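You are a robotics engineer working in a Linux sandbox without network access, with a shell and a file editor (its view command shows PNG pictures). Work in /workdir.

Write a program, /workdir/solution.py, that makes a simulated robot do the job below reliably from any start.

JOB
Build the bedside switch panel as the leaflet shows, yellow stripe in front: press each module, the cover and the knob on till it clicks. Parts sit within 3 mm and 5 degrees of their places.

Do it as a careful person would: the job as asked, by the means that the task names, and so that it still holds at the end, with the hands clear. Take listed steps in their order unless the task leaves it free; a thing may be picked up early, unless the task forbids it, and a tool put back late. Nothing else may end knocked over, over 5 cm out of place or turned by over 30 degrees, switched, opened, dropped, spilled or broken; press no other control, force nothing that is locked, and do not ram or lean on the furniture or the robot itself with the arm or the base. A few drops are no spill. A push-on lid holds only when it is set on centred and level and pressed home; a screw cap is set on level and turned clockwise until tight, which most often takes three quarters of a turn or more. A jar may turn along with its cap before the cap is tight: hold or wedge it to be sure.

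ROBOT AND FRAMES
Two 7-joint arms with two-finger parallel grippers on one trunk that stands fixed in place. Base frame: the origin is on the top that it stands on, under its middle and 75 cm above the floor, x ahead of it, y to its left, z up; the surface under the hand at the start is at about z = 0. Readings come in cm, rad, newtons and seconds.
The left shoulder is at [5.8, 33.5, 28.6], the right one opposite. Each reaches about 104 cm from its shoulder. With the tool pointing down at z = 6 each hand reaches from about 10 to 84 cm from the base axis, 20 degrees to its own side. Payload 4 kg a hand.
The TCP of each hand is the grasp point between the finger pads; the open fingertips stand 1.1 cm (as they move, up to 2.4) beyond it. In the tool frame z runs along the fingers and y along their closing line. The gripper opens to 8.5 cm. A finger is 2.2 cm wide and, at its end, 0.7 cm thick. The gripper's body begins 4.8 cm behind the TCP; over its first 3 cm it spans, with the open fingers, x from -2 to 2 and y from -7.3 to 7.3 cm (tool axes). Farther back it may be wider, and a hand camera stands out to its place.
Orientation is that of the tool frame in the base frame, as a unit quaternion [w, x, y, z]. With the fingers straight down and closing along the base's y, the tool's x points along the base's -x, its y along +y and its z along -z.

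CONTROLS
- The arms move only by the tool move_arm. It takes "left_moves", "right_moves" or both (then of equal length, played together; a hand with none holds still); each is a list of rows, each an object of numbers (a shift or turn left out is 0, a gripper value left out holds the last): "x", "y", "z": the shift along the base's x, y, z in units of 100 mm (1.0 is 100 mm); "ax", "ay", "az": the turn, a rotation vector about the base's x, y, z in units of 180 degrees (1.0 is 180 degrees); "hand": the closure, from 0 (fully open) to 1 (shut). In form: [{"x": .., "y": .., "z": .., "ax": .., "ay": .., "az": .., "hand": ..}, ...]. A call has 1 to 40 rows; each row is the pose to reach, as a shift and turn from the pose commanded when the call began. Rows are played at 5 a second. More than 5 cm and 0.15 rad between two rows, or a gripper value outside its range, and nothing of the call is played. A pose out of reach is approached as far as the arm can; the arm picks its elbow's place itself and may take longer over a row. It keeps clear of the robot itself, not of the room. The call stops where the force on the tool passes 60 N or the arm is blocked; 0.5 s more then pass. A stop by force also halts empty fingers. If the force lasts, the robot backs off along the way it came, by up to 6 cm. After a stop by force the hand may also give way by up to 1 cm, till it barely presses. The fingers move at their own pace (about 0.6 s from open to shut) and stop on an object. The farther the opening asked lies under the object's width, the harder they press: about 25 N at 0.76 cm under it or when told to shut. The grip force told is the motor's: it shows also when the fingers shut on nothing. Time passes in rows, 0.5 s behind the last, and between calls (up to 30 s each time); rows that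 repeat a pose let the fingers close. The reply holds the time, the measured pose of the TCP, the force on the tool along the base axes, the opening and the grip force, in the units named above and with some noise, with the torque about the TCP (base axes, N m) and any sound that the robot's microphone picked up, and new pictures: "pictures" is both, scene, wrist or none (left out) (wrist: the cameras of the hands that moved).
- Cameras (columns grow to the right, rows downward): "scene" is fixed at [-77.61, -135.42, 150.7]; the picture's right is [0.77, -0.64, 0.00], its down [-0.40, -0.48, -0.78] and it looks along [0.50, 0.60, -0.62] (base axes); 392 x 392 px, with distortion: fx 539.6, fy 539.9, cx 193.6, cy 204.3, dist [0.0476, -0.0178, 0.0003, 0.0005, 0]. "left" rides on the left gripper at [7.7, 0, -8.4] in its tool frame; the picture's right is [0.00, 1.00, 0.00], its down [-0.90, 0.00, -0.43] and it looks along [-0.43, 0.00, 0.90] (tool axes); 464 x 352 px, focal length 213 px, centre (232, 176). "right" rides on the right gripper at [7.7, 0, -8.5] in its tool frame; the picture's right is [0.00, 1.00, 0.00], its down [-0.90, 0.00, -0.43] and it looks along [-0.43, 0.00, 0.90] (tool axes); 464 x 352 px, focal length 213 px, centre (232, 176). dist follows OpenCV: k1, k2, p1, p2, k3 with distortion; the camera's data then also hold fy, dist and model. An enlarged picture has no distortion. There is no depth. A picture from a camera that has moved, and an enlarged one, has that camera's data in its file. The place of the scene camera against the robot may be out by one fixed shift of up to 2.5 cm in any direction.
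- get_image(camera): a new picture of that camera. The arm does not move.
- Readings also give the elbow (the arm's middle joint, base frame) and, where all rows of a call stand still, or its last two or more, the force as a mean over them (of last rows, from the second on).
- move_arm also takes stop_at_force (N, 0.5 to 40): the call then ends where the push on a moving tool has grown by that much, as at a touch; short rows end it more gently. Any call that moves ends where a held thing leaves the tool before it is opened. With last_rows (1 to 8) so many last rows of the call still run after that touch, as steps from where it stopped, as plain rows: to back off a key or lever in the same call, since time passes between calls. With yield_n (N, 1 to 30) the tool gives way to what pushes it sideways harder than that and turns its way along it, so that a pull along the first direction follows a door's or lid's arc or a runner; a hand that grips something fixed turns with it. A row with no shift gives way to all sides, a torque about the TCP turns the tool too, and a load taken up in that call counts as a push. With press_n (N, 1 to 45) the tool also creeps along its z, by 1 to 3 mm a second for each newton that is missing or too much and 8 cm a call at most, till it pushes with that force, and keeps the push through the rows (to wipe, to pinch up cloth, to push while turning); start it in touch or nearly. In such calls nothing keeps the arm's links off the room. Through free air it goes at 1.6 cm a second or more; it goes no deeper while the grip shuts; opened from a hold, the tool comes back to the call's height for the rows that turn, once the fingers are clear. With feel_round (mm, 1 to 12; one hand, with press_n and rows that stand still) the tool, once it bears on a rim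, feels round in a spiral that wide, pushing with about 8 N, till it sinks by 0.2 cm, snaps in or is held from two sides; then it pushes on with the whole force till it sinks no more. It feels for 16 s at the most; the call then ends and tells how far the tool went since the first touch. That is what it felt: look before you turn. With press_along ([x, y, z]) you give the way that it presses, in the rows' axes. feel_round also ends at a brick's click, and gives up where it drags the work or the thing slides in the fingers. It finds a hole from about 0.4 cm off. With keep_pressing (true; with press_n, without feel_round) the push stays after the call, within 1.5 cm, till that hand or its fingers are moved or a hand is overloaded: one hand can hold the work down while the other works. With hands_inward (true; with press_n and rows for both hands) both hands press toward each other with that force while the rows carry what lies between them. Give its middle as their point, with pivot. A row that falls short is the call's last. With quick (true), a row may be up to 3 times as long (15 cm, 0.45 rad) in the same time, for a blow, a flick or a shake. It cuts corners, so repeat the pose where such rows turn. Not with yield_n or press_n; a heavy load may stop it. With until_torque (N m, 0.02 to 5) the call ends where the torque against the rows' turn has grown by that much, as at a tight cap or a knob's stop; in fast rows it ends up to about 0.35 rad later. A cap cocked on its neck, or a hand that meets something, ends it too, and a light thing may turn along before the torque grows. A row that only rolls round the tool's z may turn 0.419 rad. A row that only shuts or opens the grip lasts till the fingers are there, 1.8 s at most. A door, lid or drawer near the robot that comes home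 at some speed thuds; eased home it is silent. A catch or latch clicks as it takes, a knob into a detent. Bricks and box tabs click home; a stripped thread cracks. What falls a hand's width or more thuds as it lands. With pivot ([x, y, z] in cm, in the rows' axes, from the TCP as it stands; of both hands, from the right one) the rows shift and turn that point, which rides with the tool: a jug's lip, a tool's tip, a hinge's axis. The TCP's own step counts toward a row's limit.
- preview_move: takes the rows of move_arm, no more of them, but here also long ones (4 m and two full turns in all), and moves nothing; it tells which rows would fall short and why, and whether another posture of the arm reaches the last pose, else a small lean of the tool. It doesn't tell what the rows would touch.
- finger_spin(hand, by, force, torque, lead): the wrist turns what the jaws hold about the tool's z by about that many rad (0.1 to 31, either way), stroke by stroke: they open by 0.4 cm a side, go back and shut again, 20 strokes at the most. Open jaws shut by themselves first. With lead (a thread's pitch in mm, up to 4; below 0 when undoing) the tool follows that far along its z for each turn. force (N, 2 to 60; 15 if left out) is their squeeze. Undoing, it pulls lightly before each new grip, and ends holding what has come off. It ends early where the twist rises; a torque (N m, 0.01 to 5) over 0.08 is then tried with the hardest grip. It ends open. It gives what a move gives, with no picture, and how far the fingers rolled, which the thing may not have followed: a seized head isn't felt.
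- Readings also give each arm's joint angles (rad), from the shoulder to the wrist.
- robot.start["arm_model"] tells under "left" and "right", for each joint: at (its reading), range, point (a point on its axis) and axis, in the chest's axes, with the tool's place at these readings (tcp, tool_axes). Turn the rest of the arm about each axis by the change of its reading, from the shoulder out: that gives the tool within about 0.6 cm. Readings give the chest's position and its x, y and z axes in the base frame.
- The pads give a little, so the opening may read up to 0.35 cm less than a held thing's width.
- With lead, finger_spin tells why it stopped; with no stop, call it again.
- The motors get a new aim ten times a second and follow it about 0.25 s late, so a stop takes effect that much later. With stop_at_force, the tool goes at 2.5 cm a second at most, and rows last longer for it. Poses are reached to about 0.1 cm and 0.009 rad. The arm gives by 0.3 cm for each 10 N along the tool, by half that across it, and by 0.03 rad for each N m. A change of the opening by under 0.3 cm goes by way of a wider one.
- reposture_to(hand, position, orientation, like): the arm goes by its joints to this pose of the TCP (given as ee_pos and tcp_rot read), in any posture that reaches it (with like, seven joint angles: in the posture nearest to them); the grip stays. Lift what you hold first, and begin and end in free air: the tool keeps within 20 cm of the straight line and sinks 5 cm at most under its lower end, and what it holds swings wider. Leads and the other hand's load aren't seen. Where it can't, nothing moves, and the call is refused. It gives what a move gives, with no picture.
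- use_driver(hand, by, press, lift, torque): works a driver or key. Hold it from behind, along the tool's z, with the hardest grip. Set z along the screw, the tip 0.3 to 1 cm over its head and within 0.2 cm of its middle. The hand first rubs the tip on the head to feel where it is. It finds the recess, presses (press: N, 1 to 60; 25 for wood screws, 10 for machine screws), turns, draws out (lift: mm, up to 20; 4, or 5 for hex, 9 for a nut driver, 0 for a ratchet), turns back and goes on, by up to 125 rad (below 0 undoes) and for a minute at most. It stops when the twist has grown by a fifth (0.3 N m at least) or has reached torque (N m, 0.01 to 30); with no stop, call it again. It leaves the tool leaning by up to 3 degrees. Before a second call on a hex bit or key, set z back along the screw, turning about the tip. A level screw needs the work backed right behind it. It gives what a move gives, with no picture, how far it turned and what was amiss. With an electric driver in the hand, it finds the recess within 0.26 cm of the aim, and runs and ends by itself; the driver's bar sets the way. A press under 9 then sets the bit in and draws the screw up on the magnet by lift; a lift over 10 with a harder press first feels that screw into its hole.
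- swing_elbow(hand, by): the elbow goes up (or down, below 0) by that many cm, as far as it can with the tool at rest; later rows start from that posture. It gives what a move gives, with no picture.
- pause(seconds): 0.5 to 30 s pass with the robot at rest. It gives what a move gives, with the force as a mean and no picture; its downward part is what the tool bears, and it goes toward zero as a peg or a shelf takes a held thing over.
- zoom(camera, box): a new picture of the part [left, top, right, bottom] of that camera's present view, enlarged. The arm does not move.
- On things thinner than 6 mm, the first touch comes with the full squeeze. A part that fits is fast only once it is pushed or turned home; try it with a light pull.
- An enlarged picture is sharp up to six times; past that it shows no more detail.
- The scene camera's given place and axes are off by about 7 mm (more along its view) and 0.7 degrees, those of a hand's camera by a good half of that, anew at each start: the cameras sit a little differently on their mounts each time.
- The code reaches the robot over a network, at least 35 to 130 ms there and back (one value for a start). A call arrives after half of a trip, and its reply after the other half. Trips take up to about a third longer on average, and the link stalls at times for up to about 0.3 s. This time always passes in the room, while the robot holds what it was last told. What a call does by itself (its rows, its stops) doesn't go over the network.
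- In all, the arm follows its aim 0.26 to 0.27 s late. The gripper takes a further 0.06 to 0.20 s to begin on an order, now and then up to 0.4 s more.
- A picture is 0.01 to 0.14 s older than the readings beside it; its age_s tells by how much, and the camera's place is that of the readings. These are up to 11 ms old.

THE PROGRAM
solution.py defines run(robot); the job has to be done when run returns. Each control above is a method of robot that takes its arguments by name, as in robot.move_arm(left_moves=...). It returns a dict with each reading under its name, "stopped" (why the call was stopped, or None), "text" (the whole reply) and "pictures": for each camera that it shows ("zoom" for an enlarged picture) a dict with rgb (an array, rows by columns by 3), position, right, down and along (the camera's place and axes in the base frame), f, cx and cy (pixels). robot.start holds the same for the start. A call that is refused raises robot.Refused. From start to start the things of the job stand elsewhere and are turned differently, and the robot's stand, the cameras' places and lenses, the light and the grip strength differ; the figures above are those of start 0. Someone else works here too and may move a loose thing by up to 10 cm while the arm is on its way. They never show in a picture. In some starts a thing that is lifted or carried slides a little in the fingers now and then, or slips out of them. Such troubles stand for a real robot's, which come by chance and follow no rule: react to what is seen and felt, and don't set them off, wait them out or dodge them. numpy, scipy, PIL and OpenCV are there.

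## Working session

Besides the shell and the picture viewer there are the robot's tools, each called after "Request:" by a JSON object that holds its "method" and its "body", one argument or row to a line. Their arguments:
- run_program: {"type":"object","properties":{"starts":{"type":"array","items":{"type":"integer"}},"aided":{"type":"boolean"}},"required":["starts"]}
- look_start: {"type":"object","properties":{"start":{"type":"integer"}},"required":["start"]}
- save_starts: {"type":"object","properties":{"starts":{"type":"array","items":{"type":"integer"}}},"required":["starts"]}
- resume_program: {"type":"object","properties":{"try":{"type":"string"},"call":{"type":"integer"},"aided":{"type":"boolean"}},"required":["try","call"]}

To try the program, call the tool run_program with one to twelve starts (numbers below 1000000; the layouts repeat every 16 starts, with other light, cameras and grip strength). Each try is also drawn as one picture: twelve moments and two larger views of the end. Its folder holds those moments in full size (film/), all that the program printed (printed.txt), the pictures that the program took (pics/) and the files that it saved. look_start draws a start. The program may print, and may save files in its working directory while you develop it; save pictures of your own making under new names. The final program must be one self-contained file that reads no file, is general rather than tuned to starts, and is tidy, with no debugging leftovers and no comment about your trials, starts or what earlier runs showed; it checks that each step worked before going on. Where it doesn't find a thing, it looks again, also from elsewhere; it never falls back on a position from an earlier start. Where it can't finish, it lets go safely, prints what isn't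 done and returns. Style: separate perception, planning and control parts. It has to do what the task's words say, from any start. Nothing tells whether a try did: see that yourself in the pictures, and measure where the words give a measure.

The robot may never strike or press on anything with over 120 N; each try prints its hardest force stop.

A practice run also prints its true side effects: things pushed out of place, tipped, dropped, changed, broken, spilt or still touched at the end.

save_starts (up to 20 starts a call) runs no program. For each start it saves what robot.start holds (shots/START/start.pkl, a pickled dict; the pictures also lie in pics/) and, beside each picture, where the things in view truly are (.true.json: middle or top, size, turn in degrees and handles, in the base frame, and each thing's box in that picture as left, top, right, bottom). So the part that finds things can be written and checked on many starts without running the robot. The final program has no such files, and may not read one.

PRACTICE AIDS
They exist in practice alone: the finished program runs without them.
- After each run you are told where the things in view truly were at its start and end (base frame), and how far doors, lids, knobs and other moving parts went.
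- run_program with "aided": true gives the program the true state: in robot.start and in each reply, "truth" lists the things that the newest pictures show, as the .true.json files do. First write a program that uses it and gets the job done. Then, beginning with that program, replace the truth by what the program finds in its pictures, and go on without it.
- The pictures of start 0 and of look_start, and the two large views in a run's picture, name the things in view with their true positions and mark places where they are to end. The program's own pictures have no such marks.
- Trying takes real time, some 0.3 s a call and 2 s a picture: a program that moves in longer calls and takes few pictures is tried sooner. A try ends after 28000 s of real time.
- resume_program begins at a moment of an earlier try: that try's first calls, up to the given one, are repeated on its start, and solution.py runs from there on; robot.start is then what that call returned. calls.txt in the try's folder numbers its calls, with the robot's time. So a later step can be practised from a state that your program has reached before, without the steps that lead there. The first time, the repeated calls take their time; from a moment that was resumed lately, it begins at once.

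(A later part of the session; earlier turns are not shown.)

```bash
cd /workdir && cat src/40_planning.py
```

```text
# ======================================================================================
# Planning
# ======================================================================================

SIDES = ("left", "right")
# The robot's middle: a foot, and a pole that leans backward.
MAST = [box((2.0, 0, 5.0), (6.0, 4.0, 6.0), 2.6)] + [box((1.2 - 0.225 * z, 0, z), (2.3, 0, 10), 3.0) for z in range(15, 60, 10)]
# How far the hand may stand out over the work area's border, by height: the things round
# the work area are not measured, and the tall ones stand further back than the low ones.
OVERHANG = ((0, 9.5, 10.5, 21, 22, 28, 29), (1.5, 1.5, 5, 5, 13, 13, 22))
HOVER = 6.3                 # the height from which a hand or its load clears all parts
IMPOSSIBLE = 20.0
BACK_OFF = shift(z=-7.0)     # from a grasp to where the hand takes a last look


class Arm:
    """One arm's kinematics, with the elbow held at its highest."""

    def __init__(self, start, side):
        model = start["arm_model"][side]
        joints = np.array(model["point"] + [model["tcp"]]) + start["chest position"]
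        self.side, self.sign = side, 1 if side == "left" else -1
        self.shoulder = np.r_[joints[0, :2], joints[1, 2]]
        self.upper, self.fore, self.hand = (norm(joints[k + 2] - joints[k]) for k in (1, 3, 5))
        self.limits = np.array(model["range"])[:, 1]
        self.failures = []      # poses of the tool at which something went wrong

    def posture(self, tool):
        """Swing, lift, bend and the wrist's three angles (rad) for a pose of the tool."""
        wrist = apply(tool, -self.hand * Z) - self.shoulder
        swing, span = math.atan2(wrist[1], wrist[0]), norm(wrist)
        bend = math.acos(np.clip((span ** 2 - self.upper ** 2 - self.fore ** 2) / (2 * self.upper * self.fore), -1, 1))
        lift = math.acos(wrist[2] / span) - math.atan2(self.fore * math.sin(bend), self.upper + self.fore * math.cos(bend))
        W = Rotation.from_euler("ZY", (swing, lift + bend)).as_matrix().T @ tool[:3, :3] * (-1, -1, 1)
        return np.array([swing, lift, bend, math.atan2(W[1, 2], W[0, 2]),
                         math.acos(np.clip(W[2, 2], -1, 1)), math.atan2(W[2, 1], -W[2, 0])])

    def elbow(self, tool):
        swing, lift = self.posture(tool)[:2]
        return self.shoulder + self.upper * Rotation.from_euler("ZY", (swing, lift)).apply(Z)

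    def strain(self, tool, with_roll=True):
        """Zero where all joints are well inside their ranges, one where a joint is at its margin."""
        swing, _, bend, sway, nod, roll = self.posture(tool)
        room = [(self.limits[3] - bend - 0.035) / 0.08, (bend - 0.5) / 0.3, (2.0 - abs(swing)) / 0.3,
                (1.7 - abs(sway)) / 0.5, (self.limits[5] - nod - 0.1) / 0.2]
        if with_roll:
            room.append((self.limits[6] - abs(roll) - 0.2) / 0.3)
        return max(0.0, 1 - min(room))

    def sweep(self, A, B, roll, curved):
        """Poses from A to B that keep the last joint, now at roll, off its end stops."""
        a, b = self.posture(A), self.posture(B)
        a[5] += 2 * math.pi * round((self.sign * roll - a[5]) / (2 * math.pi))
        ends = [complex(*(T[:2, 3] - self.shoulder[:2])) for T in (A, B)]

        def at(s):
            swing, lift, bend, sway, nod, spin = a + s * (b - a)
            axes = (Rotation.from_euler("ZY", (swing, lift + bend))
                    * Rotation.from_euler("ZYZ", (sway, nod, spin + math.pi))).as_matrix()
            position = A[:3, 3] + s * (B[:3, 3] - A[:3, 3])
            if curved:
                spot = ends[0] * (ends[1] / ends[0]) ** s
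                position[:2] = self.shoulder[:2] + (spot.real, spot.imag)
            return pose(position, axes)

        rough = [at(s) for s in np.linspace(0, 1, 9)]
        count = math.ceil(8 * max(max(distance(*pair) / 3.5, angle(*pair) / 7.0, 0.1) for pair in zip(rough, rough[1:])))
        return [at(s) for s in np.arange(1, count + 1) / count]

    def parking(self):
        return pose(self.shoulder * (1, 1, 0) + (35, self.sign * 7, 44)) @ turn(Z, 180) @ DOWN


class Room:
    """What an arm must keep clear of: the robot, the table, the things and the work area's border."""

    def __init__(self, arm, other, border, things):
        self.arm, self.border, self.things = arm, border, things
        columns = [box(shoulder * (1, 1, 0.5), (0, 0, shoulder[2]), 5.0) for shoulder in (arm.shoulder, other.shoulder)]
        self.robot = np.array(columns + MAST + [box(other.shoulder + 20 * Z, (0, 0, 44), 6.5),
                                                box(other.parking()[:3, 3] + 20 * Z, (0, 0, 28), 9.0)])

    def clearance(self, tool, balls):
        """The least distance of the balls from the table and the things."""
        centres, radii = apply(tool, balls[:, :3]), balls[:, 3]
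        least = (centres[:, 2] - radii).min()
        for thing in self.things if least < 12 else ():
            least = min(least, (thing.distance(centres) - radii).min())
        return least

    def crowding(self, tool, balls):
        """How far (cm) the balls reach into the margin round the robot, and out of the work area."""
        centres, radii = apply(tool, balls[:, :3]), balls[:, 3]
        inward = 1.0 - (box_distance(centres, self.robot) - radii).min()
        outward = (centres[:, :2] @ self.border[:, :2].T + self.border[:, 2]).max(1) + radii
        return max(0.0, inward), max(0.0, (outward - np.interp(centres[:, 2] - radii, *OVERHANG)).max())

    def cost(self, tool, balls, wanted=0.0, with_roll=True):
        """Near zero for an easy pose with the wanted clearance; over IMPOSSIBLE for one that cannot be taken."""
        strain = self.arm.strain(tool, with_roll)
        inward, outward = self.crowding(tool, balls)
        cost = strain + 2 * inward + 2 * outward + 10 * max(0.0, wanted - self.clearance(tool, balls))
        return cost + IMPOSSIBLE * ((strain > 1) + (inward > 1))

    def bad_luck(self, tool):
        """A cost for each time that the arm has failed at about this pose."""
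        return 3.0 * sum(distance(tool, old) < 3 and angle(tool, old) < 20 for old in self.arm.failures)


def work_border(things):
    """The half planes (normal, offset) of the outline round the things and the robot's front."""
    points = np.vstack([thing.corners[:, :2] for thing in things])
    points = np.vstack([points, (0, points[:, 1].min()), (0, points[:, 1].max())])
    hull = cv2.convexHull(points.astype(np.float32))[:, 0].astype(float)
    sides = np.roll(hull, -1, 0) - hull
    normals = np.c_[sides[:, 1], -sides[:, 0]] / norm(sides, axis=1)[:, None]
    return np.c_[normals, -(normals * hull).sum(1)]


def plan_route(room, start, roll, goal, balls):
    """Up, across and down from start to goal, no higher than it has to be; None if there is no way."""
    best, best_cost, best_worst = None, math.inf, math.inf
    lowest = [(apply(T, balls[:, :3])[:, 2] - balls[:, 3]).min() for T in (start, goal)]
    for height, curved in itertools.product((HOVER, 8, 11, 16, 22, 28, 36), (False, True)):
        A, B = (shift(z=max(0.0, height - low)) @ T for T, low in zip((start, goal), lowest))
        cost = 0.03 * height + 0.1 * curved
        if cost < best_cost:
            across = room.arm.sweep(A, B, roll, curved)
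            costs = [room.cost(T, balls, 0.6, with_roll=False) for T in across]
            cost += max(costs) + np.mean(costs)
        if cost < best_cost:
            best, best_cost, best_worst = line(start, A) + [A] + across + [B] + line(B, goal), cost, max(costs)
    return best if best_worst < 0.8 * IMPOSSIBLE + room.cost(start, balls) else None


def plan_view(room, point, height, headings):
    """A pose with the TCP at that height from which the camera looks down on the point past the fingers."""
    options = []
    for rank, yaw in enumerate(headings):
        for lean in (0, 15, -15):
            tool = pose(np.r_[point[:2], height]) @ turn(Z, yaw) @ shift(6.0 - 0.2 * height) @ turn(Y, lean) @ DOWN
            cost = room.cost(tool, hand_balls(FULL_GAP), 2.0) + room.bad_luck(tool)
            options.append((cost + 0.15 * rank + abs(lean) / 15, tool))
    return min(options, key=lambda option: option[0])


@dataclass(eq=False)
class Grasp:
    hold: np.ndarray        # the tool's pose in the part's axes
    width: float
    cost: float

    @property
    def opening(self):
        return min(FULL_GAP, self.width + 1.0)


def grasps_of(kind):
    """The ways to grip a part on two opposite sides, coming from any side of the fingers' closing line."""
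    length, width, top = kind.size
    pieces = [(top - kind.thickness / 2, length, width, 0.0)]
    if kind.thickness < top:
        pieces.append((0.9, *(2 * kind.shape.solids[1, 3:5]), 2.0))
    toward_camera = -1.5 if kind is COVER else 0.0      # brings the cover's end into the picture
    yaws = kind.twins if kind is KNOB else (0, 180) if kind is COVER else (0, 90, 180, 270)
    leans = [0, 180] + [side * degrees for degrees in (12, 22, 32, 45, 58, 75, 90, 105, 122, 135, 150) for side in (-1, 1)]
    for (height, length, width, cost), yaw, lean in itertools.product(pieces, yaws, leans):
        across = kind is not KNOB and yaw % 180 != 0
        span = length if across else width
        # A narrow module is best held a little to its right, as the one on its left is in place by then.
        asides = (0.3, 0.0, -0.3) if length < FINGER_WIDTH and not across else (0.0,)
        for (rank, aside), beyond in itertools.product(enumerate(asides), (0.3, -0.05)):
            hold = shift(aside, 0, height) @ turn(Z, yaw) @ shift(toward_camera) @ turn(Y, lean) @ DOWN
            hold = hold @ shift(z=beyond - fingertip(span))
            if not cost or box_distance(apply(hold, hand_balls(span + 0.2)[:, :3]), kind.shape.solids).min() > 0:
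                yield Grasp(hold, span, cost + 1.5 * across + 0.5 * rank + 1.0 * (beyond < 0))


def load_balls(kind, hold):
    """A held part as balls in the tool's axes."""
    points = apply(inv(hold), np.vstack([kind.shape.corners, kind.shape.points[::6]]))
    return np.c_[points, np.zeros(len(points))]


def release_height(room, tool, grasp):
    """How far above that pose the fingers have to let go, so as to touch nothing."""
    balls = np.vstack([hand_balls(grasp.width), hand_balls(grasp.opening)])
    return next((z for z in np.arange(0, 2, 0.1) if room.clearance(shift(z=z) @ tool, balls) > 0.1), 2.0)


def lean_cost(tool):
    lean = 180 - tilt(tool)
    return lean / 14 if lean < 62 else math.inf


def plan_grasp(room, thing, goals, play, now):
    """The cheapest grasp of a thing that can bring it to within play above one of the goals: cost, grasp, goal."""
    def hand_cost(tool, balls):
        away = tool @ BACK_OFF
        return (room.cost(tool, balls, 0.1) + room.cost(away, balls)) * 0.75 + room.bad_luck(tool) + room.bad_luck(away)

    best = (IMPOSSIBLE, None, None)
    options = [(grasp.cost + (lean_cost(thing.pose @ grasp.hold) + lean_cost(goals[0] @ grasp.hold)) / 2, grasp)
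               for grasp in grasps_of(thing.kind)]
    for cost, grasp in sorted(options, key=lambda option: option[0]):
        if cost >= best[0]:
            break
        tool, balls = thing.pose @ grasp.hold, hand_balls(grasp.opening)
        clearance = room.clearance(tool, balls)
        if clearance < 0.08:
            continue
        cost += hand_cost(tool, balls) + 6 * max(0.0, 0.5 - clearance) + angle(now, tool) / 400
        for goal in goals:
            total, height = cost + angle(thing.pose, goal) / 200, 0.0
            if total + room.arm.strain(goal @ grasp.hold) < best[0]:
                height = release_height(room, goal @ grasp.hold, grasp)
                total += height + hand_cost(shift(z=height) @ goal @ grasp.hold, balls)
                if total < best[0] and height <= play:
                    best = (total, grasp, goal)
    return best


def plan_rests(room, boards, kind, lie):
    """Poses in which a part, tilted by lie, can be laid on a free place of a board."""
    radius, spots = norm(kind.size[:2]) / 2, []
    for board in boards:
        xs, ys = (np.arange(3.0 - size / 2, size / 2 - 2.9, 1.0) for size in board.kind.size[:2])
        spots += list(apply(board.pose, list(itertools.product(xs, ys, (BOARD_TOP,)))))
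    spots = np.array(spots)
    space = np.min([thing.distance(spots + 2 * Z) for thing in room.things if thing not in boards], 0)
    merit = np.minimum(space, radius + 5) - 0.05 * abs(spots[:, 1]) - 0.05 * abs(spots[:, 0] - 26)
    chosen = []
    for k in np.argsort(-merit):
        if len(chosen) < 3 and space[k] > radius + 0.3 and all(norm(spots[k] - spot) > 5 for spot in chosen):
            chosen.append(spots[k])
    lie = lie @ shift(z=-kind.size[2] / 2)
    lie = shift(z=-apply(lie, kind.shape.corners)[:, 2].min()) @ lie
    return [pose(spot) @ turn(Z, yaw) @ lie for spot in chosen for yaw in range(0, 360, 45)]


def plan_turning_spot(room, frame):
    """The place nearest to the frame at which it can be turned all round, or else the roomiest."""
    spots = np.array(list(itertools.product(np.arange(19, 32, 0.5), np.arange(-25, 25, 0.5), (0.4,))))
    space = [box_distance(spots + 4 * Z, room.robot) + 1, 3.5 - (spots[:, :2] @ room.border[:, :2].T + room.border[:, 2]).max(1)]
    space += [thing.distance(spots) for thing in room.things]
    merit = np.minimum(np.min(space, 0), 15.0) - 0.03 * norm(spots - frame.pose[:3, 3], axis=1)
    return spots[merit.argmax()] * (1, 1, 0)


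def plan_frame_grasp(room, frame, spot):
    """The pinch on two ribs with which the frame goes to the spot and turns to the front: cost, hold, stations."""
    stations = [frame.pose, pose(spot, frame.pose[:3, :3]), pose(spot) @ turn(Z, FRONT)]
    holds = [shift(z=2.3) @ turn(Z, yaw) @ DOWN @ shift(z=-fingertip(RIB_SPAN)) for yaw in (90, 270)]
    options = [(sum(room.cost(T @ hold, hand_balls(RIB_SPAN + 1)) for T in stations)
                + 0.1 * abs(np.diff([room.arm.posture(T @ hold)[5] for T in stations])).sum(), hold, stations)
               for hold in holds]
    return min(options, key=lambda option: option[0])


def plan_press(room, spot, gap, now):
    """A pose with the fingertips flat on the spot, whose axes are the frame's: cost, pose."""
    tools = [spot @ turn(Z, yaw) @ DOWN @ shift(z=-fingertip(gap)) for yaw in (0, 90, 180, 270)]
    return min(((room.cost(shift(z=1) @ tool, hand_balls(gap)) + angle(now, tool) / 400, tool) for tool in tools),
               key=lambda option: option[0])
```

```bash
cd /workdir && cat src/50_control.py
```

```text
# ======================================================================================
# Control
# ======================================================================================

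class Hand:
    """Moves one arm and its fingers, keeps its readings and takes pictures with its camera."""

    def __init__(self, robot, side):
        self.robot, self.side = robot, side
        self.clicks = 0
        self.read(robot.start)
        self.lens = robot.start["pictures"][side]
        self.mount = inv(self.tool) @ camera_pose(self.lens)
        self.correction = np.eye(4)

    def read(self, reply):
        w, x, y, z = reply[f"{self.side}_tcp_rot"]
        self.tool = pose(reply[f"{self.side}_ee_pos"], Rotation.from_quat((x, y, z, w)).as_matrix())
        self.gap = reply[f"{self.side}_finger_gap"]
        self.force = np.array(reply[f"{self.side}_wrist_force"])
        self.roll = reply[f"{self.side}_joint angles"][6]
        self.elbow = np.array(reply[f"{self.side}_elbow"])
        self.clicks += any(sound in str(reply.get("heard")) for sound in ("snap", "click"))
        return not reply["stopped"]

    def play(self, rows, **options):
        return self.read(self.robot.move_arm(**{f"{self.side}_moves": rows}, **options))

    def follow(self, path, gap=None, **options):
        """Goes through the poses and comes to rest; False if something stopped it."""
        origin, path = self.tool, path + path[-1:] * 2
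        for first in range(0, len(path), 24):
            rows = []
            for T in path[first:first + 24]:
                motion = np.r_[(T[:3, 3] - origin[:3, 3]) / 10, rotation_between(origin, T) / math.pi]
                rows.append(dict(zip(("x", "y", "z", "ax", "ay", "az"), motion.tolist())))
                if gap is not None:
                    rows[-1]["hand"] = 1 - gap / FULL_GAP
            if not self.play(rows, **options):
                return False
            origin = T
        return True

    def go(self, goal, step=3.0, **options):
        return self.follow(line(self.tool, goal, step), **options)

    def rise(self, by, step=1.5, **options):
        return self.go(shift(z=by) @ self.tool, step, **options)

    def settle(self, goal):
        """Goes to a near pose in free air and takes out what is left of the error."""
        for _ in range(4):
            self.go(goal, 1.0)
            if norm((self.tool - goal)[:2, 3]) < 0.06 and angle(self.tool, goal) < 0.3:
                break

    def feel_in(self, force):
        """Presses down and feels round for the hole."""
        self.play([{}] * 3, press_n=force, press_along=[0, 0, -1], feel_round=3)

    def set_gap(self, gap):
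        self.play([{"hand": 1 - gap / FULL_GAP}])

    def lift_elbow(self):
        self.read(self.robot.swing_elbow(hand=self.side, by=40))

    def look(self, points=None, margin=1.0):
        """A picture enlarged round the points, or the whole picture."""
        height, width = self.lens["rgb"].shape[:2]
        size, corner = np.array([width, height], float), np.zeros(2)
        if points is not None:
            seen = apply(inv(self.tool @ self.mount @ self.correction), points)
            depth = np.maximum(seen[:, 2:], 3.0)
            pixels = np.clip((self.lens["cx"], self.lens["cy"]) + self.lens["f"] * seen[:, :2] / depth, 0, size)
            span = np.ptp(pixels, axis=0) + 2 * margin * self.lens["f"] / depth.mean()
            window = size * np.clip((span / size).max(), 1 / 6, 1)
            corner = np.clip((pixels.min(0) + pixels.max(0) - window) / 2, 0, size - window)
            size = window
        reply = self.robot.zoom(camera=self.side, box=np.r_[corner, corner + size].tolist())
        return View(reply["pictures"]["zoom"], self.tool, self.gap, self.correction)
```

```bash
cd /workdir && cat src/60_job.py
```

```text
# ======================================================================================
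# The job
# ======================================================================================

VIEW_HEIGHT = 28.0
TILE = np.array([(-8.5, -11.5, 0), (8.5, 11.5, 0)])     # what one enlarged picture covers
PATIENCE = 14           # attempts at one step


class Setback(Exception):
    """Something went wrong; it can be tried again after a new look."""


@dataclass(eq=False)
class Load:
    side: str
    kind: Kind
    grasp: Grasp
    hold: np.ndarray        # the tool's pose in the part's axes, as last seen
    home: np.ndarray        # where it is to go, in the frame's axes
    attempts: int = 0


class Job:
    def __init__(self, robot):
        self.robot = robot
        self.hands = {side: Hand(robot, side) for side in SIDES}
        self.arms = {side: Arm(robot.start, side) for side in SIDES}
        self.border = np.array([(1.0, 0, -60), (0, 1.0, -60), (0, -1.0, -60)])
        self.frame, self.boards, self.loose, self.done = None, [], [], []
        self.refuted = []       # things that were not there on a closer look
        self.load = None
        self.lost_at = None     # near where the part in work was last known, if it is not known now

    @property
    def clicks(self):
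        return sum(hand.clicks for hand in self.hands.values())

    # ---- moving about ----------------------------------------------------------------

    def room(self, side, *without):
        things = self.boards + self.loose + ([self.frame] if self.frame else [])
        other = self.arms[SIDES[side == "left"]]
        return Room(self.arms[side], other, self.border, [thing for thing in things if thing not in without])

    def move(self, side, goal, gap=None):
        hand, arm = self.hands[side], self.arms[side]
        balls = hand_balls(max(hand.gap, gap or 0))
        if self.load and self.load.side == side:
            balls, gap = np.vstack([balls, load_balls(self.load.kind, self.load.hold)]), None
        path = plan_route(self.room(side), hand.tool, hand.roll, goal, balls)
        arrived = path and hand.follow(path, gap) and distance(hand.tool, goal) < 1.0 and angle(hand.tool, goal) < 4
        self.check_load()
        if not arrived:
            arm.failures.append(goal)
            raise Setback(f"the {side} arm was stopped on its way" if path else f"the {side} arm has no clear way")
        if norm(hand.elbow - arm.elbow(hand.tool)) > 12:
            hand.lift_elbow()

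    def park(self, side):
        if distance(self.hands[side].tool, self.arms[side].parking()) > 2:
            self.move(side, self.arms[side].parking(), FULL_GAP)

    def travel(self, side, goal, gap=None):
        self.park(SIDES[side == "left"])
        self.move(side, goal, gap)

    def check_load(self):
        if self.load and self.hands[self.load.side].gap < self.load.grasp.width - 0.6:
            load, self.load = self.load, None
            self.lost_at = (self.lost_at + 2 * self.hands[load.side].tool[:3, 3]) / 3
            raise Setback(f"the {load.kind.name} slipped out of the fingers")

    def persist(self, action, *arguments, attempts=PATIENCE):
        """Repeats an action until it ends without a setback; False if it never does."""
        for _ in range(attempts):
            try:
                action(*arguments)
                return True
            except (Setback, self.robot.Refused) as setback:
                print(f"Setback: {setback}.")
                for hand in self.hands.values():
                    if hand.tool[2, 3] < 7.5 and not self.load:
                        hand.go(hand.tool @ BACK_OFF, 1.5)
        return False

    # ---- looking ---------------------------------------------------------------------

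    def look_down(self, point, height=VIEW_HEIGHT, headings=(180, 135, 225, 90, 270), sides=SIDES):
        """Brings the camera of the handier arm over the point and gives that hand."""
        options = {side: plan_view(self.room(side), point, height, headings) for side in sides}
        side = min(options, key=lambda side: options[side][0] + norm(self.hands[side].tool[:2, 3] - point[:2]) / 20)
        self.travel(side, options[side][1], FULL_GAP)
        return self.hands[side]

    def survey(self):
        """Finds the boards, the frame and the parts, and takes the cameras' mounting errors out."""
        for hand in self.hands.values():
            if hand.tool[2, 3] < 33:
                hand.rise(34 - hand.tool[2, 3], 3.0)
        for side in SIDES:
            self.park(side)
        views, frames = [], []
        for x, y in ((26, -12), (26, 12), (18, 0), (33, 0), (22, -25), (22, 25)):
            views.append(self.look_down(np.array([x, y]), 31.0, sides=[SIDES[y < 0]]).look())
            frames = clearest(frames + find_upright(views[-1], FRAME))
            if frames and len(views) > 1:
                break
        else:
            raise Setback("the frame is not in sight")
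        self.boards, self.frame = find_boards(views), frames[0]
        self.border = work_border(self.boards + [self.frame])
        for side in SIDES:
            self.calibrate(side)
        for board in sorted(self.boards, key=lambda board: board.centre[1]):
            self.scan(board.centre)

    def calibrate(self, side):
        views = [self.look_down(self.frame.centre, height, (yaw, yaw + 25, yaw - 25), [side]).look(self.frame.corners)
                 for yaw, height in ((180, VIEW_HEIGHT), (90, 13.0), (180, 13.0), (270, 13.0))]
        correction, T = calibrate(views, self.frame.pose)
        if min(likeness([view], FRAME.shape, T) for view in views) < SURE:
            raise Setback("the frame did not stay where it was")
        self.hands[side].correction, self.frame.pose = correction, T

    def renew_frame(self, views, others=()):
        frame = track_frame(views, self.frame, others)
        if frame.score < SURE:
            self.frame.score = 0.0
            raise Setback("the frame is no longer where it was")
        self.frame = frame

    def find_frame(self):
        """Looks for the frame from above its last place, and then from round about."""
        for offset in ((0, 0), (4, 12), (4, -12), (-6, 0), (10, 0)):
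            spot = np.clip(self.frame.centre[:2] + offset, (16, -30), (34, 30))
            frame = track_frame([self.look_down(spot).look()], self.frame)
            if frame.score > LIKELY:
                self.frame = frame
                self.border = work_border(self.boards + [frame])
                return
        raise Setback("the frame is not in sight")

    def credit(self, thing):
        """How clearly a thing was seen, less what a closer look has refuted in that place."""
        return thing.score - 0.1 * sum(old.kind is thing.kind and norm(old.centre - thing.centre) < 1.5 for old in self.refuted)

    def in_stock(self, kind):
        """The loose parts of a kind that were seen most clearly, no more than are still needed."""
        things = sorted((thing for thing in self.loose if thing.kind is kind), key=self.credit, reverse=True)
        return things[:sum(step.kind is kind for step in LEAFLET[len(self.done):])]

    def scan(self, point):
        """Renews what is known of the upright loose parts round a point."""
        view = self.look_down(point).look(np.r_[point[:2], 3.0] + TILE, 1.5)
        kinds = dict.fromkeys(step.kind for step in LEAFLET[len(self.done):])
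        seen = [thing for kind in kinds for thing in find_upright(view, kind, self.boards, [self.frame])
                if self.credit(thing) > SURE and not thing.overlaps(self.frame)]
        unseen = [thing for thing in self.loose if not view.contains(view.project(thing.corners)).all()]
        self.loose = clearest(seen + unseen)
        return view

    def search(self, kind):
        """Looks for a part, in any way it may lie, first where it was last known and then everywhere."""
        places = [np.array([x, y, 0.0]) for x in (18, 31) for y in range(-45, 46, 15)]
        if self.lost_at is not None:
            places = [self.lost_at] + sorted(places, key=lambda place: norm(place - self.lost_at))
        needed, fallen = sum(step.kind is kind for step in LEAFLET[len(self.done):]), []
        for count, place in enumerate(places):
            views = [self.scan(place)]
            if len(self.in_stock(kind)) == needed:
                return
            views += [self.look_down(place + offset).look(np.r_[place[:2], 3.0] + TILE, 1.5)
                      for offset in ((5, 11, 0), (5, -11, 0))]
            fallen = sorted(fallen + find_fallen(views, kind, self.loose + [self.frame]), key=self.credit, reverse=True)
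            if fallen and self.credit(fallen[0]) > max(0.72 - 0.04 * count, LIKELY):
                self.loose.append(fallen[0])
                return
        if not self.in_stock(kind):
            raise Setback(f"the {kind.name} is nowhere to be seen")

    def remeasure(self, hand, thing, slack):
        """Renews a loose part's pose from close by and tells how far it is from where it was thought to be."""
        view, others = hand.look(thing.corners), self.loose + [self.frame]
        poses = [fit([view], thing.kind.shape, thing.pose, slack, reach, others) for reach in (0.6, 0.3)]
        seen = clearest([Thing(thing.kind, T, likeness([view], thing.kind.shape, T, others)) for T in poses])[0]
        if seen.score < SURE:
            self.refuted.append(thing)
            raise Setback(f"the {thing.kind.name} is no longer where it was")
        moved, thing.pose = abs(seen.corners - thing.corners).max(), seen.pose
        return moved

    def look_at_place(self, step):
        """The part of a step if it stands in its place, at home or higher, seen from two sides."""
        place = Thing(step.kind, self.frame.pose @ step.home)
        views = []
        for headings in ((90, 115, 135), (270, 245, 225)):
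            hand = self.look_down(place.centre, 15.0, headings)
            views += [hand.look(), hand.look(place.corners, 2.0)]
        self.renew_frame(views, [place])
        seen = measure_placed(views, step, self.frame)
        return seen if seen.score > SURE and right_colour(views, step.kind, seen.pose, [self.frame]) else None

    def at_home(self, step, thing):
        home = self.frame.pose @ step.home
        return thing is not None and distance(thing.pose, home) < 0.4 and angle(thing.pose, home) < 5

    # ---- the frame -------------------------------------------------------------------

    def face_frame(self):
        """Turns the frame's stripe to the robot, and draws the frame out to where the hands can work on it."""
        if self.frame.score < LIKELY:
            self.find_frame()
        if abs(wrap(heading(self.frame.pose) - FRONT)) < 8 and self.frame.pose[0, 3] > 18:
            return
        spot = plan_turning_spot(self.room("left", self.frame), self.frame)
        options = {side: plan_frame_grasp(self.room(side, self.frame), self.frame, spot) for side in SIDES}
        side = min(options, key=lambda side: options[side][0])
        hand, (_, hold, (start, *stations)) = self.hands[side], options[side]

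        def look():
            self.renew_frame([hand.look()])
            if distance(self.frame.pose, start) > 1.0:
                raise Setback("the frame has moved")

        self.travel(side, start @ hold @ BACK_OFF, RIB_SPAN + 1.1)
        look()
        hand.go(shift(z=2) @ self.frame.pose @ hold)
        if not hand.go(self.frame.pose @ hold, 0.3, stop_at_force=6):
            raise Setback("the fingers met something at the frame")
        look()
        hand.set_gap(0)
        if abs(hand.gap - RIB_SPAN) < 0.4:
            over, turned = (shift(z=1.0) @ T @ hold for T in stations)
            (hand.rise(1.0, 0.3) and hand.go(over, 1.0) and hand.follow(self.arms[side].sweep(over, turned, hand.roll, False))
             and hand.rise(-1.0, 0.3))
            held = hand.tool @ inv(hold)
            self.frame.pose = shift(*held[:2, 3]) @ turn(Z, heading(held))
        hand.set_gap(RIB_SPAN + 1.1)
        hand.rise(8)
        self.renew_frame([hand.look()])
        if abs(wrap(heading(self.frame.pose) - FRONT)) > 8 or self.frame.pose[0, 3] < 18:
            raise Setback("the frame did not come along")

    # ---- taking a part up and putting it down ----------------------------------------

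    def best_grasp(self, things, goals, play):
        options = [(IMPOSSIBLE, None, None, None, None)]
        for thing, side in itertools.product(things, SIDES if goals else ()):
            cost, grasp, goal = plan_grasp(self.room(side, thing), thing, goals, play, self.hands[side].tool)
            options.append((cost + norm(self.arms[side].shoulder - thing.centre) / 100, side, thing, grasp, goal))
        return min(options, key=lambda option: option[0])

    def fetch(self, step):
        """Takes up a part of the step's kind so that it can be set in; one that lies badly is set upright first."""
        for _ in range(4):
            if not self.in_stock(step.kind) or self.lost_at is not None:
                self.search(step.kind)
            things = self.in_stock(step.kind)
            homes = [self.frame.pose @ step.home @ turn(Z, twin) for twin in step.kind.twins]
            cost, *choice = self.best_grasp([thing for thing in things if tilt(thing.pose) < 40], homes, step.entry - 0.7)
            if cost < 12:
                return self.pick(*choice)
            for lies in ([np.eye(4)], [turn(axis, degrees) for axis in (X, Y) for degrees in (-90, 90)]):
                cost, *choice = min((self.best_grasp([thing], plan_rests(self.room("left", thing), self.boards, thing.kind, lie), 0.3)
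                                     for thing in things for lie in lies), key=lambda option: option[0])
                if cost < 15:
                    break
            else:
                self.refuted += things
                self.loose = [thing for thing in self.loose if thing not in things]
                self.lost_at = things[0].centre
                break
            self.pick(*choice)
            self.set_down(choice[-1])
        raise Setback(f"no way was found to grip the {step.kind.name}")

    def pick(self, side, thing, grasp, goal):
        hand, upright = self.hands[side], tilt(thing.pose) < 2
        self.travel(side, thing.pose @ grasp.hold @ BACK_OFF, grasp.opening)
        self.loose.remove(thing)
        self.lost_at = thing.centre
        self.remeasure(hand, thing, ANY_HEIGHT if upright else ANY_WAY)
        hand.go(thing.pose @ grasp.hold @ shift(z=-2.5))
        if not hand.go(thing.pose @ grasp.hold, 0.3, stop_at_force=5):
            self.arms[side].failures.append(hand.tool)
            raise Setback(f"the fingers met something at the {thing.kind.name}")
        if self.remeasure(hand, thing, ANY_HEIGHT if upright else ANY_WAY) > 0.45:
            raise Setback(f"the {thing.kind.name} has moved")
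        hand.set_gap(0)
        if abs(hand.gap - grasp.width) > 0.4:
            hand.set_gap(grasp.opening)
            self.arms[side].failures.append(hand.tool)
            raise Setback(f"the {thing.kind.name} was not gripped")
        self.load = Load(side, thing.kind, grasp, grasp.hold, inv(self.frame.pose) @ goal)

    def look_at_load(self, target):
        """Renews how the part sits in the fingers, if it is seen; gives it and the views, which also show the target."""
        hand, kind = self.hands[self.load.side], self.load.kind
        held = Thing(kind, hand.tool @ inv(self.load.hold))
        views = [hand.look(), hand.look(np.vstack([held.corners, Thing(kind, target).corners]))]
        held = measure_held(views, held)
        if held.score > LIKELY:
            self.load.hold = inv(held.pose) @ hand.tool
        return held, views

    def let_go(self):
        load, self.load = self.load, None
        hand = self.hands[load.side]
        self.lost_at = Thing(load.kind, hand.tool @ inv(load.hold)).centre
        hand.set_gap(load.grasp.opening)
        hand.go(hand.tool @ BACK_OFF, 1.5)

    def set_down(self, rest):
        hand = self.hands[self.load.side]
        self.travel(self.load.side, shift(z=3.0) @ rest @ self.load.hold)
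        self.look_at_load(rest)
        hand.go(shift(z=2.0) @ rest @ self.load.hold, 1.0)
        hand.go(shift(z=-1.0) @ rest @ self.load.hold, 0.15, stop_at_force=3)
        self.let_go()

    def put_back(self):
        room, load = self.room(self.load.side), self.load
        rests = plan_rests(room, self.boards, load.kind, np.eye(4))
        if not rests:
            raise Setback(f"there is no room to put the {load.kind.name} down")
        self.set_down(min(rests, key=lambda rest: room.cost(rest @ load.hold, hand_balls(load.grasp.opening), 0.3)))

    # ---- one step of the leaflet -----------------------------------------------------

    def align(self, step):
        """Brings the held part over its home; gives the tool's pose with the part at home."""
        load, up = self.load, shift(z=HOVER - step.home[2, 3])
        hand = self.hands[load.side]
        for _ in range(5):
            self.travel(load.side, up @ self.frame.pose @ load.home @ load.hold)
            held, views = self.look_at_load(self.frame.pose @ load.home)
            if held.score < LIKELY:
                raise Setback(f"the {step.kind.name} is not seen in the fingers")
            self.renew_frame(views, [held])
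            tool = self.frame.pose @ load.home @ load.hold
            if distance(up @ tool, hand.tool) < 0.5 and angle(tool, hand.tool) < 3:
                return tool
        raise Setback(f"the {step.kind.name} could not be lined up")

    def insert(self, step):
        """Sets the held part into its place, pushes it as far as the fingers can go and lets go."""
        self.load.attempts += 1
        hand, tool, clicks = self.hands[self.load.side], self.align(step), self.clicks
        release = release_height(self.room(self.load.side), tool, self.load.grasp)

        def stuck():
            self.check_load()
            return self.clicks == clicks and hand.tool[2, 3] - tool[2, 3] > step.entry - 0.4

        hand.settle(shift(z=step.entry + 0.4) @ tool)
        self.check_load()
        hand.go(shift(z=max(release, step.entry - 0.9)) @ tool, 0.12, stop_at_force=9)
        if stuck() and self.load.attempts > 1:
            hand.feel_in(10)
        if stuck():
            raise Setback(f"the {step.kind.name} does not go in")
        if self.clicks == clicks:
            hand.rise(tool[2, 3] + (release or -0.6) - hand.tool[2, 3], 0.12, stop_at_force=17)
        self.let_go()
        return hand

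    def press(self, step):
        """Presses the part on with the fingertips; tells whether its top was then felt at the height of its home."""
        heights = []
        for x in (-9.9, 9.9) if step.kind is COVER else (0.0,):
            spot, gap = self.frame.pose @ step.home @ shift(x, 0, step.kind.size[2]), 2.0 if step.kind is FAN else 0.0
            options = {side: plan_press(self.room(side), spot, gap, self.hands[side].tool) for side in SIDES}
            side = min(options, key=lambda side: options[side][0] + distance(self.hands[side].tool, spot) / 60)
            hand, tool = self.hands[side], options[side][1]
            self.travel(side, shift(z=step.entry + 1.5) @ tool, gap)
            touched = not hand.go(shift(z=-1.2) @ tool, 0.15, stop_at_force=24)
            heights.append(hand.tool[2, 3] - tool[2, 3] if touched else -math.inf)
            hand.rise(5)
        return max(map(abs, heights)) < 0.3

    def mount(self, step, clicks):
        """Does what is left to do of a step; clicks is how many had been heard before it."""
        if self.load and self.load.attempts > 2:
            self.put_back()
        if not self.load and self.frame.score < LIKELY:
            self.find_frame()
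        placed = None
        if not self.load and self.lost_at is not None and self.frame.distance([self.lost_at])[0] < 6:
            placed = self.look_at_place(step)
        if not placed:
            if not self.load:
                self.fetch(step)
            hand = self.insert(step)
            views = [hand.look(), hand.look(Thing(step.kind, self.frame.pose @ step.home).corners, 2.0)]
            placed = measure_placed(views, step, self.frame)
            self.renew_frame(views, [placed])
            placed = measure_placed(views, step, self.frame)
            if placed.score < SURE:
                raise Setback(f"the {step.kind.name} is not seen in its place")
        if self.clicks == clicks or not self.at_home(step, placed):
            felt_home = self.press(step)
            if not (felt_home or self.clicks > clicks) or not self.at_home(step, self.look_at_place(step)):
                raise Setback(f"the {step.kind.name} has not clicked home")

    def withdraw(self):
        """Puts down what is still held and takes both hands away."""
        if self.load and not self.persist(self.put_back, attempts=2) and self.load:
            self.hands[self.load.side].rise(-self.hands[self.load.side].tool[2, 3], 0.3, stop_at_force=3)
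            self.let_go()
        for side in sorted(SIDES, key=lambda side: self.hands[side].tool[2, 3]):
            self.persist(self.park, side, attempts=3)

    def run(self):
        if self.persist(self.survey, attempts=4):
            if not self.persist(self.face_frame, attempts=6):
                print("Not done: turning the frame's stripe to the front.")
            for step in LEAFLET:
                self.lost_at = None
                if not self.persist(self.mount, step, self.clicks):
                    break
                self.done.append(step)
                self.frame.kind = panel(self.done)
        self.withdraw()
        left = [step.kind.name for step in LEAFLET[len(self.done):]]
        print(f"Not done: {', '.join(left)}." if left else "The panel is built.")


def run(robot):
    Job(robot).run()
```

```bash
cd /workdir && ls runs | tail -20 && cat dev/tail_rec.py && cat dev/show.py && cat dev/tools.py && cat dev/build.py dev/ed.py
```

```text
002_start0
003_start15
004_start0
005_start0
006_start0
007_start0
009_start0
010_start0
010_start10
010_start12
010_start6
011_start0
011_start6
012_start0
012_start12
012_start6
import pickle, traceback, time
class Recorder:
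    def __init__(self, robot):
        self._r, self.start, self.Refused, self.log, self.notes = robot, robot.start, robot.Refused, [('start', {}, robot.start)], []
    def note(self, *a):
        self.notes.append(f'[{len(self.log) - 1}] ' + ' '.join(str(x) for x in a))
    def __getattr__(self, name):
        def call(**kw):
            r = getattr(self._r, name)(**kw)
            self.log.append((name, kw, r))
            if r.get('stopped') or r.get('heard') or ('out of reach' in r.get('text', '') and name != 'swing_elbow'):
                s = 'left' if ('left_moves' in kw or kw.get('hand') == 'left') else 'right'
                self.note('    ', r.get(s + "_ee_pos"), f'F={r.get(s + "_wrist_force")} gap={r.get(s + "_finger_gap")}', r.get('heard') or '', (r.get('stopped') or '')[30:75], 'REACH' * ('out of reach' in r['text']))
            return r
        return call
def _d(x):
    if isinstance(x, (str, bool)): return x
    if isinstance(x, Step): return x.kind.name[:5]
    if isinstance(x, Thing): return f'{x.kind.name[:5]}@{np.round(x.pose[:3, 3], 2)},{heading(x.pose):.0f},{tilt(x.pose):.0f},s{x.score:.2f}'
    if isinstance(x, Grasp): return f'g(w={x.width:.2f},c={x.cost:.1f},lean={180 - tilt(x.hold):.0f})'
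    if isinstance(x, Kind): return x.name[:5]
    if isinstance(x, (tuple, list)): return ' '.join(str(_d(y)) for y in x)
    return ''
def _trace(name):
    f = getattr(Job, name)
    def g(self, *a, **k):
        if name in ('pick', 'press', 'search', 'set_down', 'find_frame', 'put_back'): self.robot.note(name, _d(a))
        try:
            r = f(self, *a, **k)
        except Setback as e:
            if not getattr(e, 'told', 0): self.robot.note('SETBACK', e); e.told = 1
            raise
        if name in ('look_at_place', 'look_at_load', 'press'): self.robot.note(' ', name, '->', _d(r))
        if name in ('search', 'survey'): self.robot.note(' ', name, '->', _d(self.loose))
        if name == 'renew_frame': self.robot.note('   frame', _d(self.frame))
        if name == 'remeasure': self.robot.note('   re', _d(a[1]), round(r, 2))
        return r
    setattr(Job, name, g)
for _n in ('pick', 'press', 'search', 'set_down', 'find_frame', 'put_back', 'look_at_place', 'look_at_load', 'renew_frame', 'remeasure', 'survey', 'mount', 'face_frame'):
    _trace(_n)
_mp = measure_placed
def measure_placed(views, step, frame):
    r = _mp(views, step, frame); _REC.note('   placed', _d(Thing(r.kind, inv(frame.pose @ step.home) @ r.pose, r.score))); return r
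_run = run
def run(robot):
    global _REC
    _REC = rec = Recorder(robot); t0 = time.process_time()
    try:
        _run(rec)
    except Exception:
        rec.note(traceback.format_exc()); print(traceback.format_exc()[-400:])
    print('calls', len(rec.log), 'pictures', sum(n == 'zoom' for n, _, _ in rec.log), 'cpu', round(time.process_time() - t0))
    open('notes.txt', 'w').write('\n'.join(rec.notes) + '\n')
    for _, _, r in rec.log[1:]:
        for p in r.get('pictures', {}).values():
            p['png'] = cv2.imencode('.png', p.pop('rgb'))[1]
    pickle.dump(rec.log, open('log.pkl', 'wb'))
import sys, pickle, numpy as np
def load(run):
    import glob, cv2
    run=str(run); d=glob.glob(f'/workdir/runs/{int(run.split(":")[0]):03d}_'+('start'+run.split(':')[1] if ':' in run else '*'))[0]
    log=pickle.load(open(d+'/log.pkl','rb'))
    for _,_,r in log[1:]:
        for p in r.get('pictures',{}).values():
            if 'png' in p: p['rgb']=cv2.imdecode(p['png'],1)
    return log
if __name__=='__main__':
    log=load(sys.argv[1]); a,b=int(sys.argv[2]),int(sys.argv[3])
    for n,(name,kw,r) in list(enumerate(log))[a:b+1]:
        s='left' if ('left_moves' in kw or kw.get('hand')=='left' or kw.get('camera')=='left') else 'right'
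        o={k:v for k,v in kw.items() if 'moves' not in k and k not in('box','hand','camera')}
        rows=kw.get(s+'_moves',[])
        if name=='zoom':
            print(n,'zoom',s,'f',r['pictures']['zoom']['f'],[(t['name'][:9],t['centre'],t['yaw'],t['tilt']) for t in r.get('truth',[]) if any(t['name'].endswith(k) for k in('module','frame','cover plate','fan knob'))] if len(sys.argv)>4 else '')
        else:
            print(n,name[:5],s[0],len(rows),o or '',r.get('time_s'),r.get(s+'_ee_pos'),'F',r.get(s+'_wrist_force'),'gap',r.get(s+'_finger_gap'),r.get(s+'_grip_force'),*(['q',r.get(s+'_joint angles'),r.get(s+'_elbow')] if len(sys.argv)>5 else []),r.get('heard') or '',(r.get('stopped') or '')[:70])
import sys; sys.path.insert(0,'/workdir/dev')
from sol import *
import time, show
from PIL import Image
np.set_printoptions(precision=2,suppress=True,linewidth=190)
def getview(log,n,corr=None):
    name,kw,r=log[n]; s=kw['camera']
    k=n
    while s+'_ee_pos' not in log[k][2]: k-=1
    q=log[k][2]; w,x,y,z=q[s+'_tcp_rot']
    v=View(r['pictures']['zoom'],pose(q[s+'_ee_pos'],Rotation.from_quat((x,y,z,w)).as_matrix()),q[s+'_finger_gap'],np.eye(4) if corr is None else corr[s])
    v.rgb=r['pictures']['zoom']['rgb']; v.side=s; v.truth=r.get('truth',[])
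    return v
def overlay(view, things, k=2, gain=1.3, others=()):
    im = cv2.resize(np.clip(view.rgb * gain, 0, 255).astype(np.uint8), None, fx=k, fy=k, interpolation=cv2.INTER_CUBIC)
    for t in things:
        shape,T=t.kind.shape,t.pose
        M = match_edges(view, shape, T, 0.08, [o for o in others if o is not t]); idx, m, n, w = M.chosen, M.pixels, M.normal, M.strength
        if not len(idx): continue
        uv = view.project(apply(T, shape.points[idx])); r = abs(((uv - m) * n).sum(1))
        for p, ri, wi in zip(uv, r, w):
            cv2.circle(im, (int((p[0] * k - .5) * 16), int((p[1] * k - .5) * 16)), 20, (0, 255, 0) if ri < max(1,.05*view.scale(T[:3,3])) and wi > 0.1 else (255, 0, 255), -1, cv2.LINE_AA, 4)
    return im
def sheet(ims,cols,path='/workdir/view/a.png'):
    ims=list(ims)
    while len(ims)%cols: ims.append(np.zeros_like(ims[0]))
    Image.fromarray(np.vstack([np.hstack(ims[i:i+cols]) for i in range(0,len(ims),cols)])).save(path)
KINDS={'fan module':FAN,'light module':LIGHT,'privacy module':PRIVACY,'charger module':CHARGER,'three pin module':SOCKET,'cover plate':COVER,'fan knob':KNOB,'switch frame':FRAME}
HALF={FAN:2.15,LIGHT:1.8,PRIVACY:1.8,CHARGER:1.65,SOCKET:1.65,COVER:.5,KNOB:.8,FRAME:1.75}
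def truth(r):
    out=[]
    for t in r if isinstance(r,list) else r.get('truth',[]):
        if t['name'] in KINDS:
            k=KINDS[t['name']]; c=t['centre']; z=c[2]-HALF[k]
            for lv in (0,.8,1.6):
                if abs(z-lv)<.07: z=lv
            th=Thing(k,shift(c[0],c[1],z)@turn(Z,t['yaw'])); th.tilt=t['tilt']; th.c=c; out.append(th)
    return out
def corrections(log):
    corr={}
    zs=[n for n,(name,kw,r) in enumerate(log) if name=='zoom']
    F=[t for t in truth(log[zs[1]][2])+truth(log[zs[0]][2]) if t.kind is FRAME][0].pose
    k=4 if log[zs[5]][1]["camera"]==log[zs[2]][1]["camera"] else 3
    for ns in (zs[2:2+k],zs[2+k:2+2*k]):
        V=[getview(log,n) for n in ns]
        corr[V[0].side],F=calibrate(V,F)
    return corr,F
import glob, sys
src = ''.join(open(f).read() for f in sorted(glob.glob('/workdir/src/*.py')))
src = src.rstrip('\n') + '\n'
open('/workdir/dev/sol.py', 'w').write(src)
for tail in sys.argv[1:]:
    if tail != 'clean': src += '\n\n' + open(tail).read()
if len(sys.argv) > 1: open('/workdir/solution.py', 'w').write(src)
def sub(f,a,b):
    s=open(f).read(); assert s.count(a)==1,(f,a,s.count(a)); open(f,'w').write(s.replace(a,b))
def between(f,a,b,new):
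    s=open(f).read(); i=s.index(a); j=s.index(b,i+1) if b else len(s); open(f,'w').write(s[:i]+new+s[j:])
G,K,P,L,C,J=['/workdir/src/'+n for n in ('10_geometry.py','20_kit.py','30_perception.py','40_planning.py','50_control.py','60_job.py')]
```

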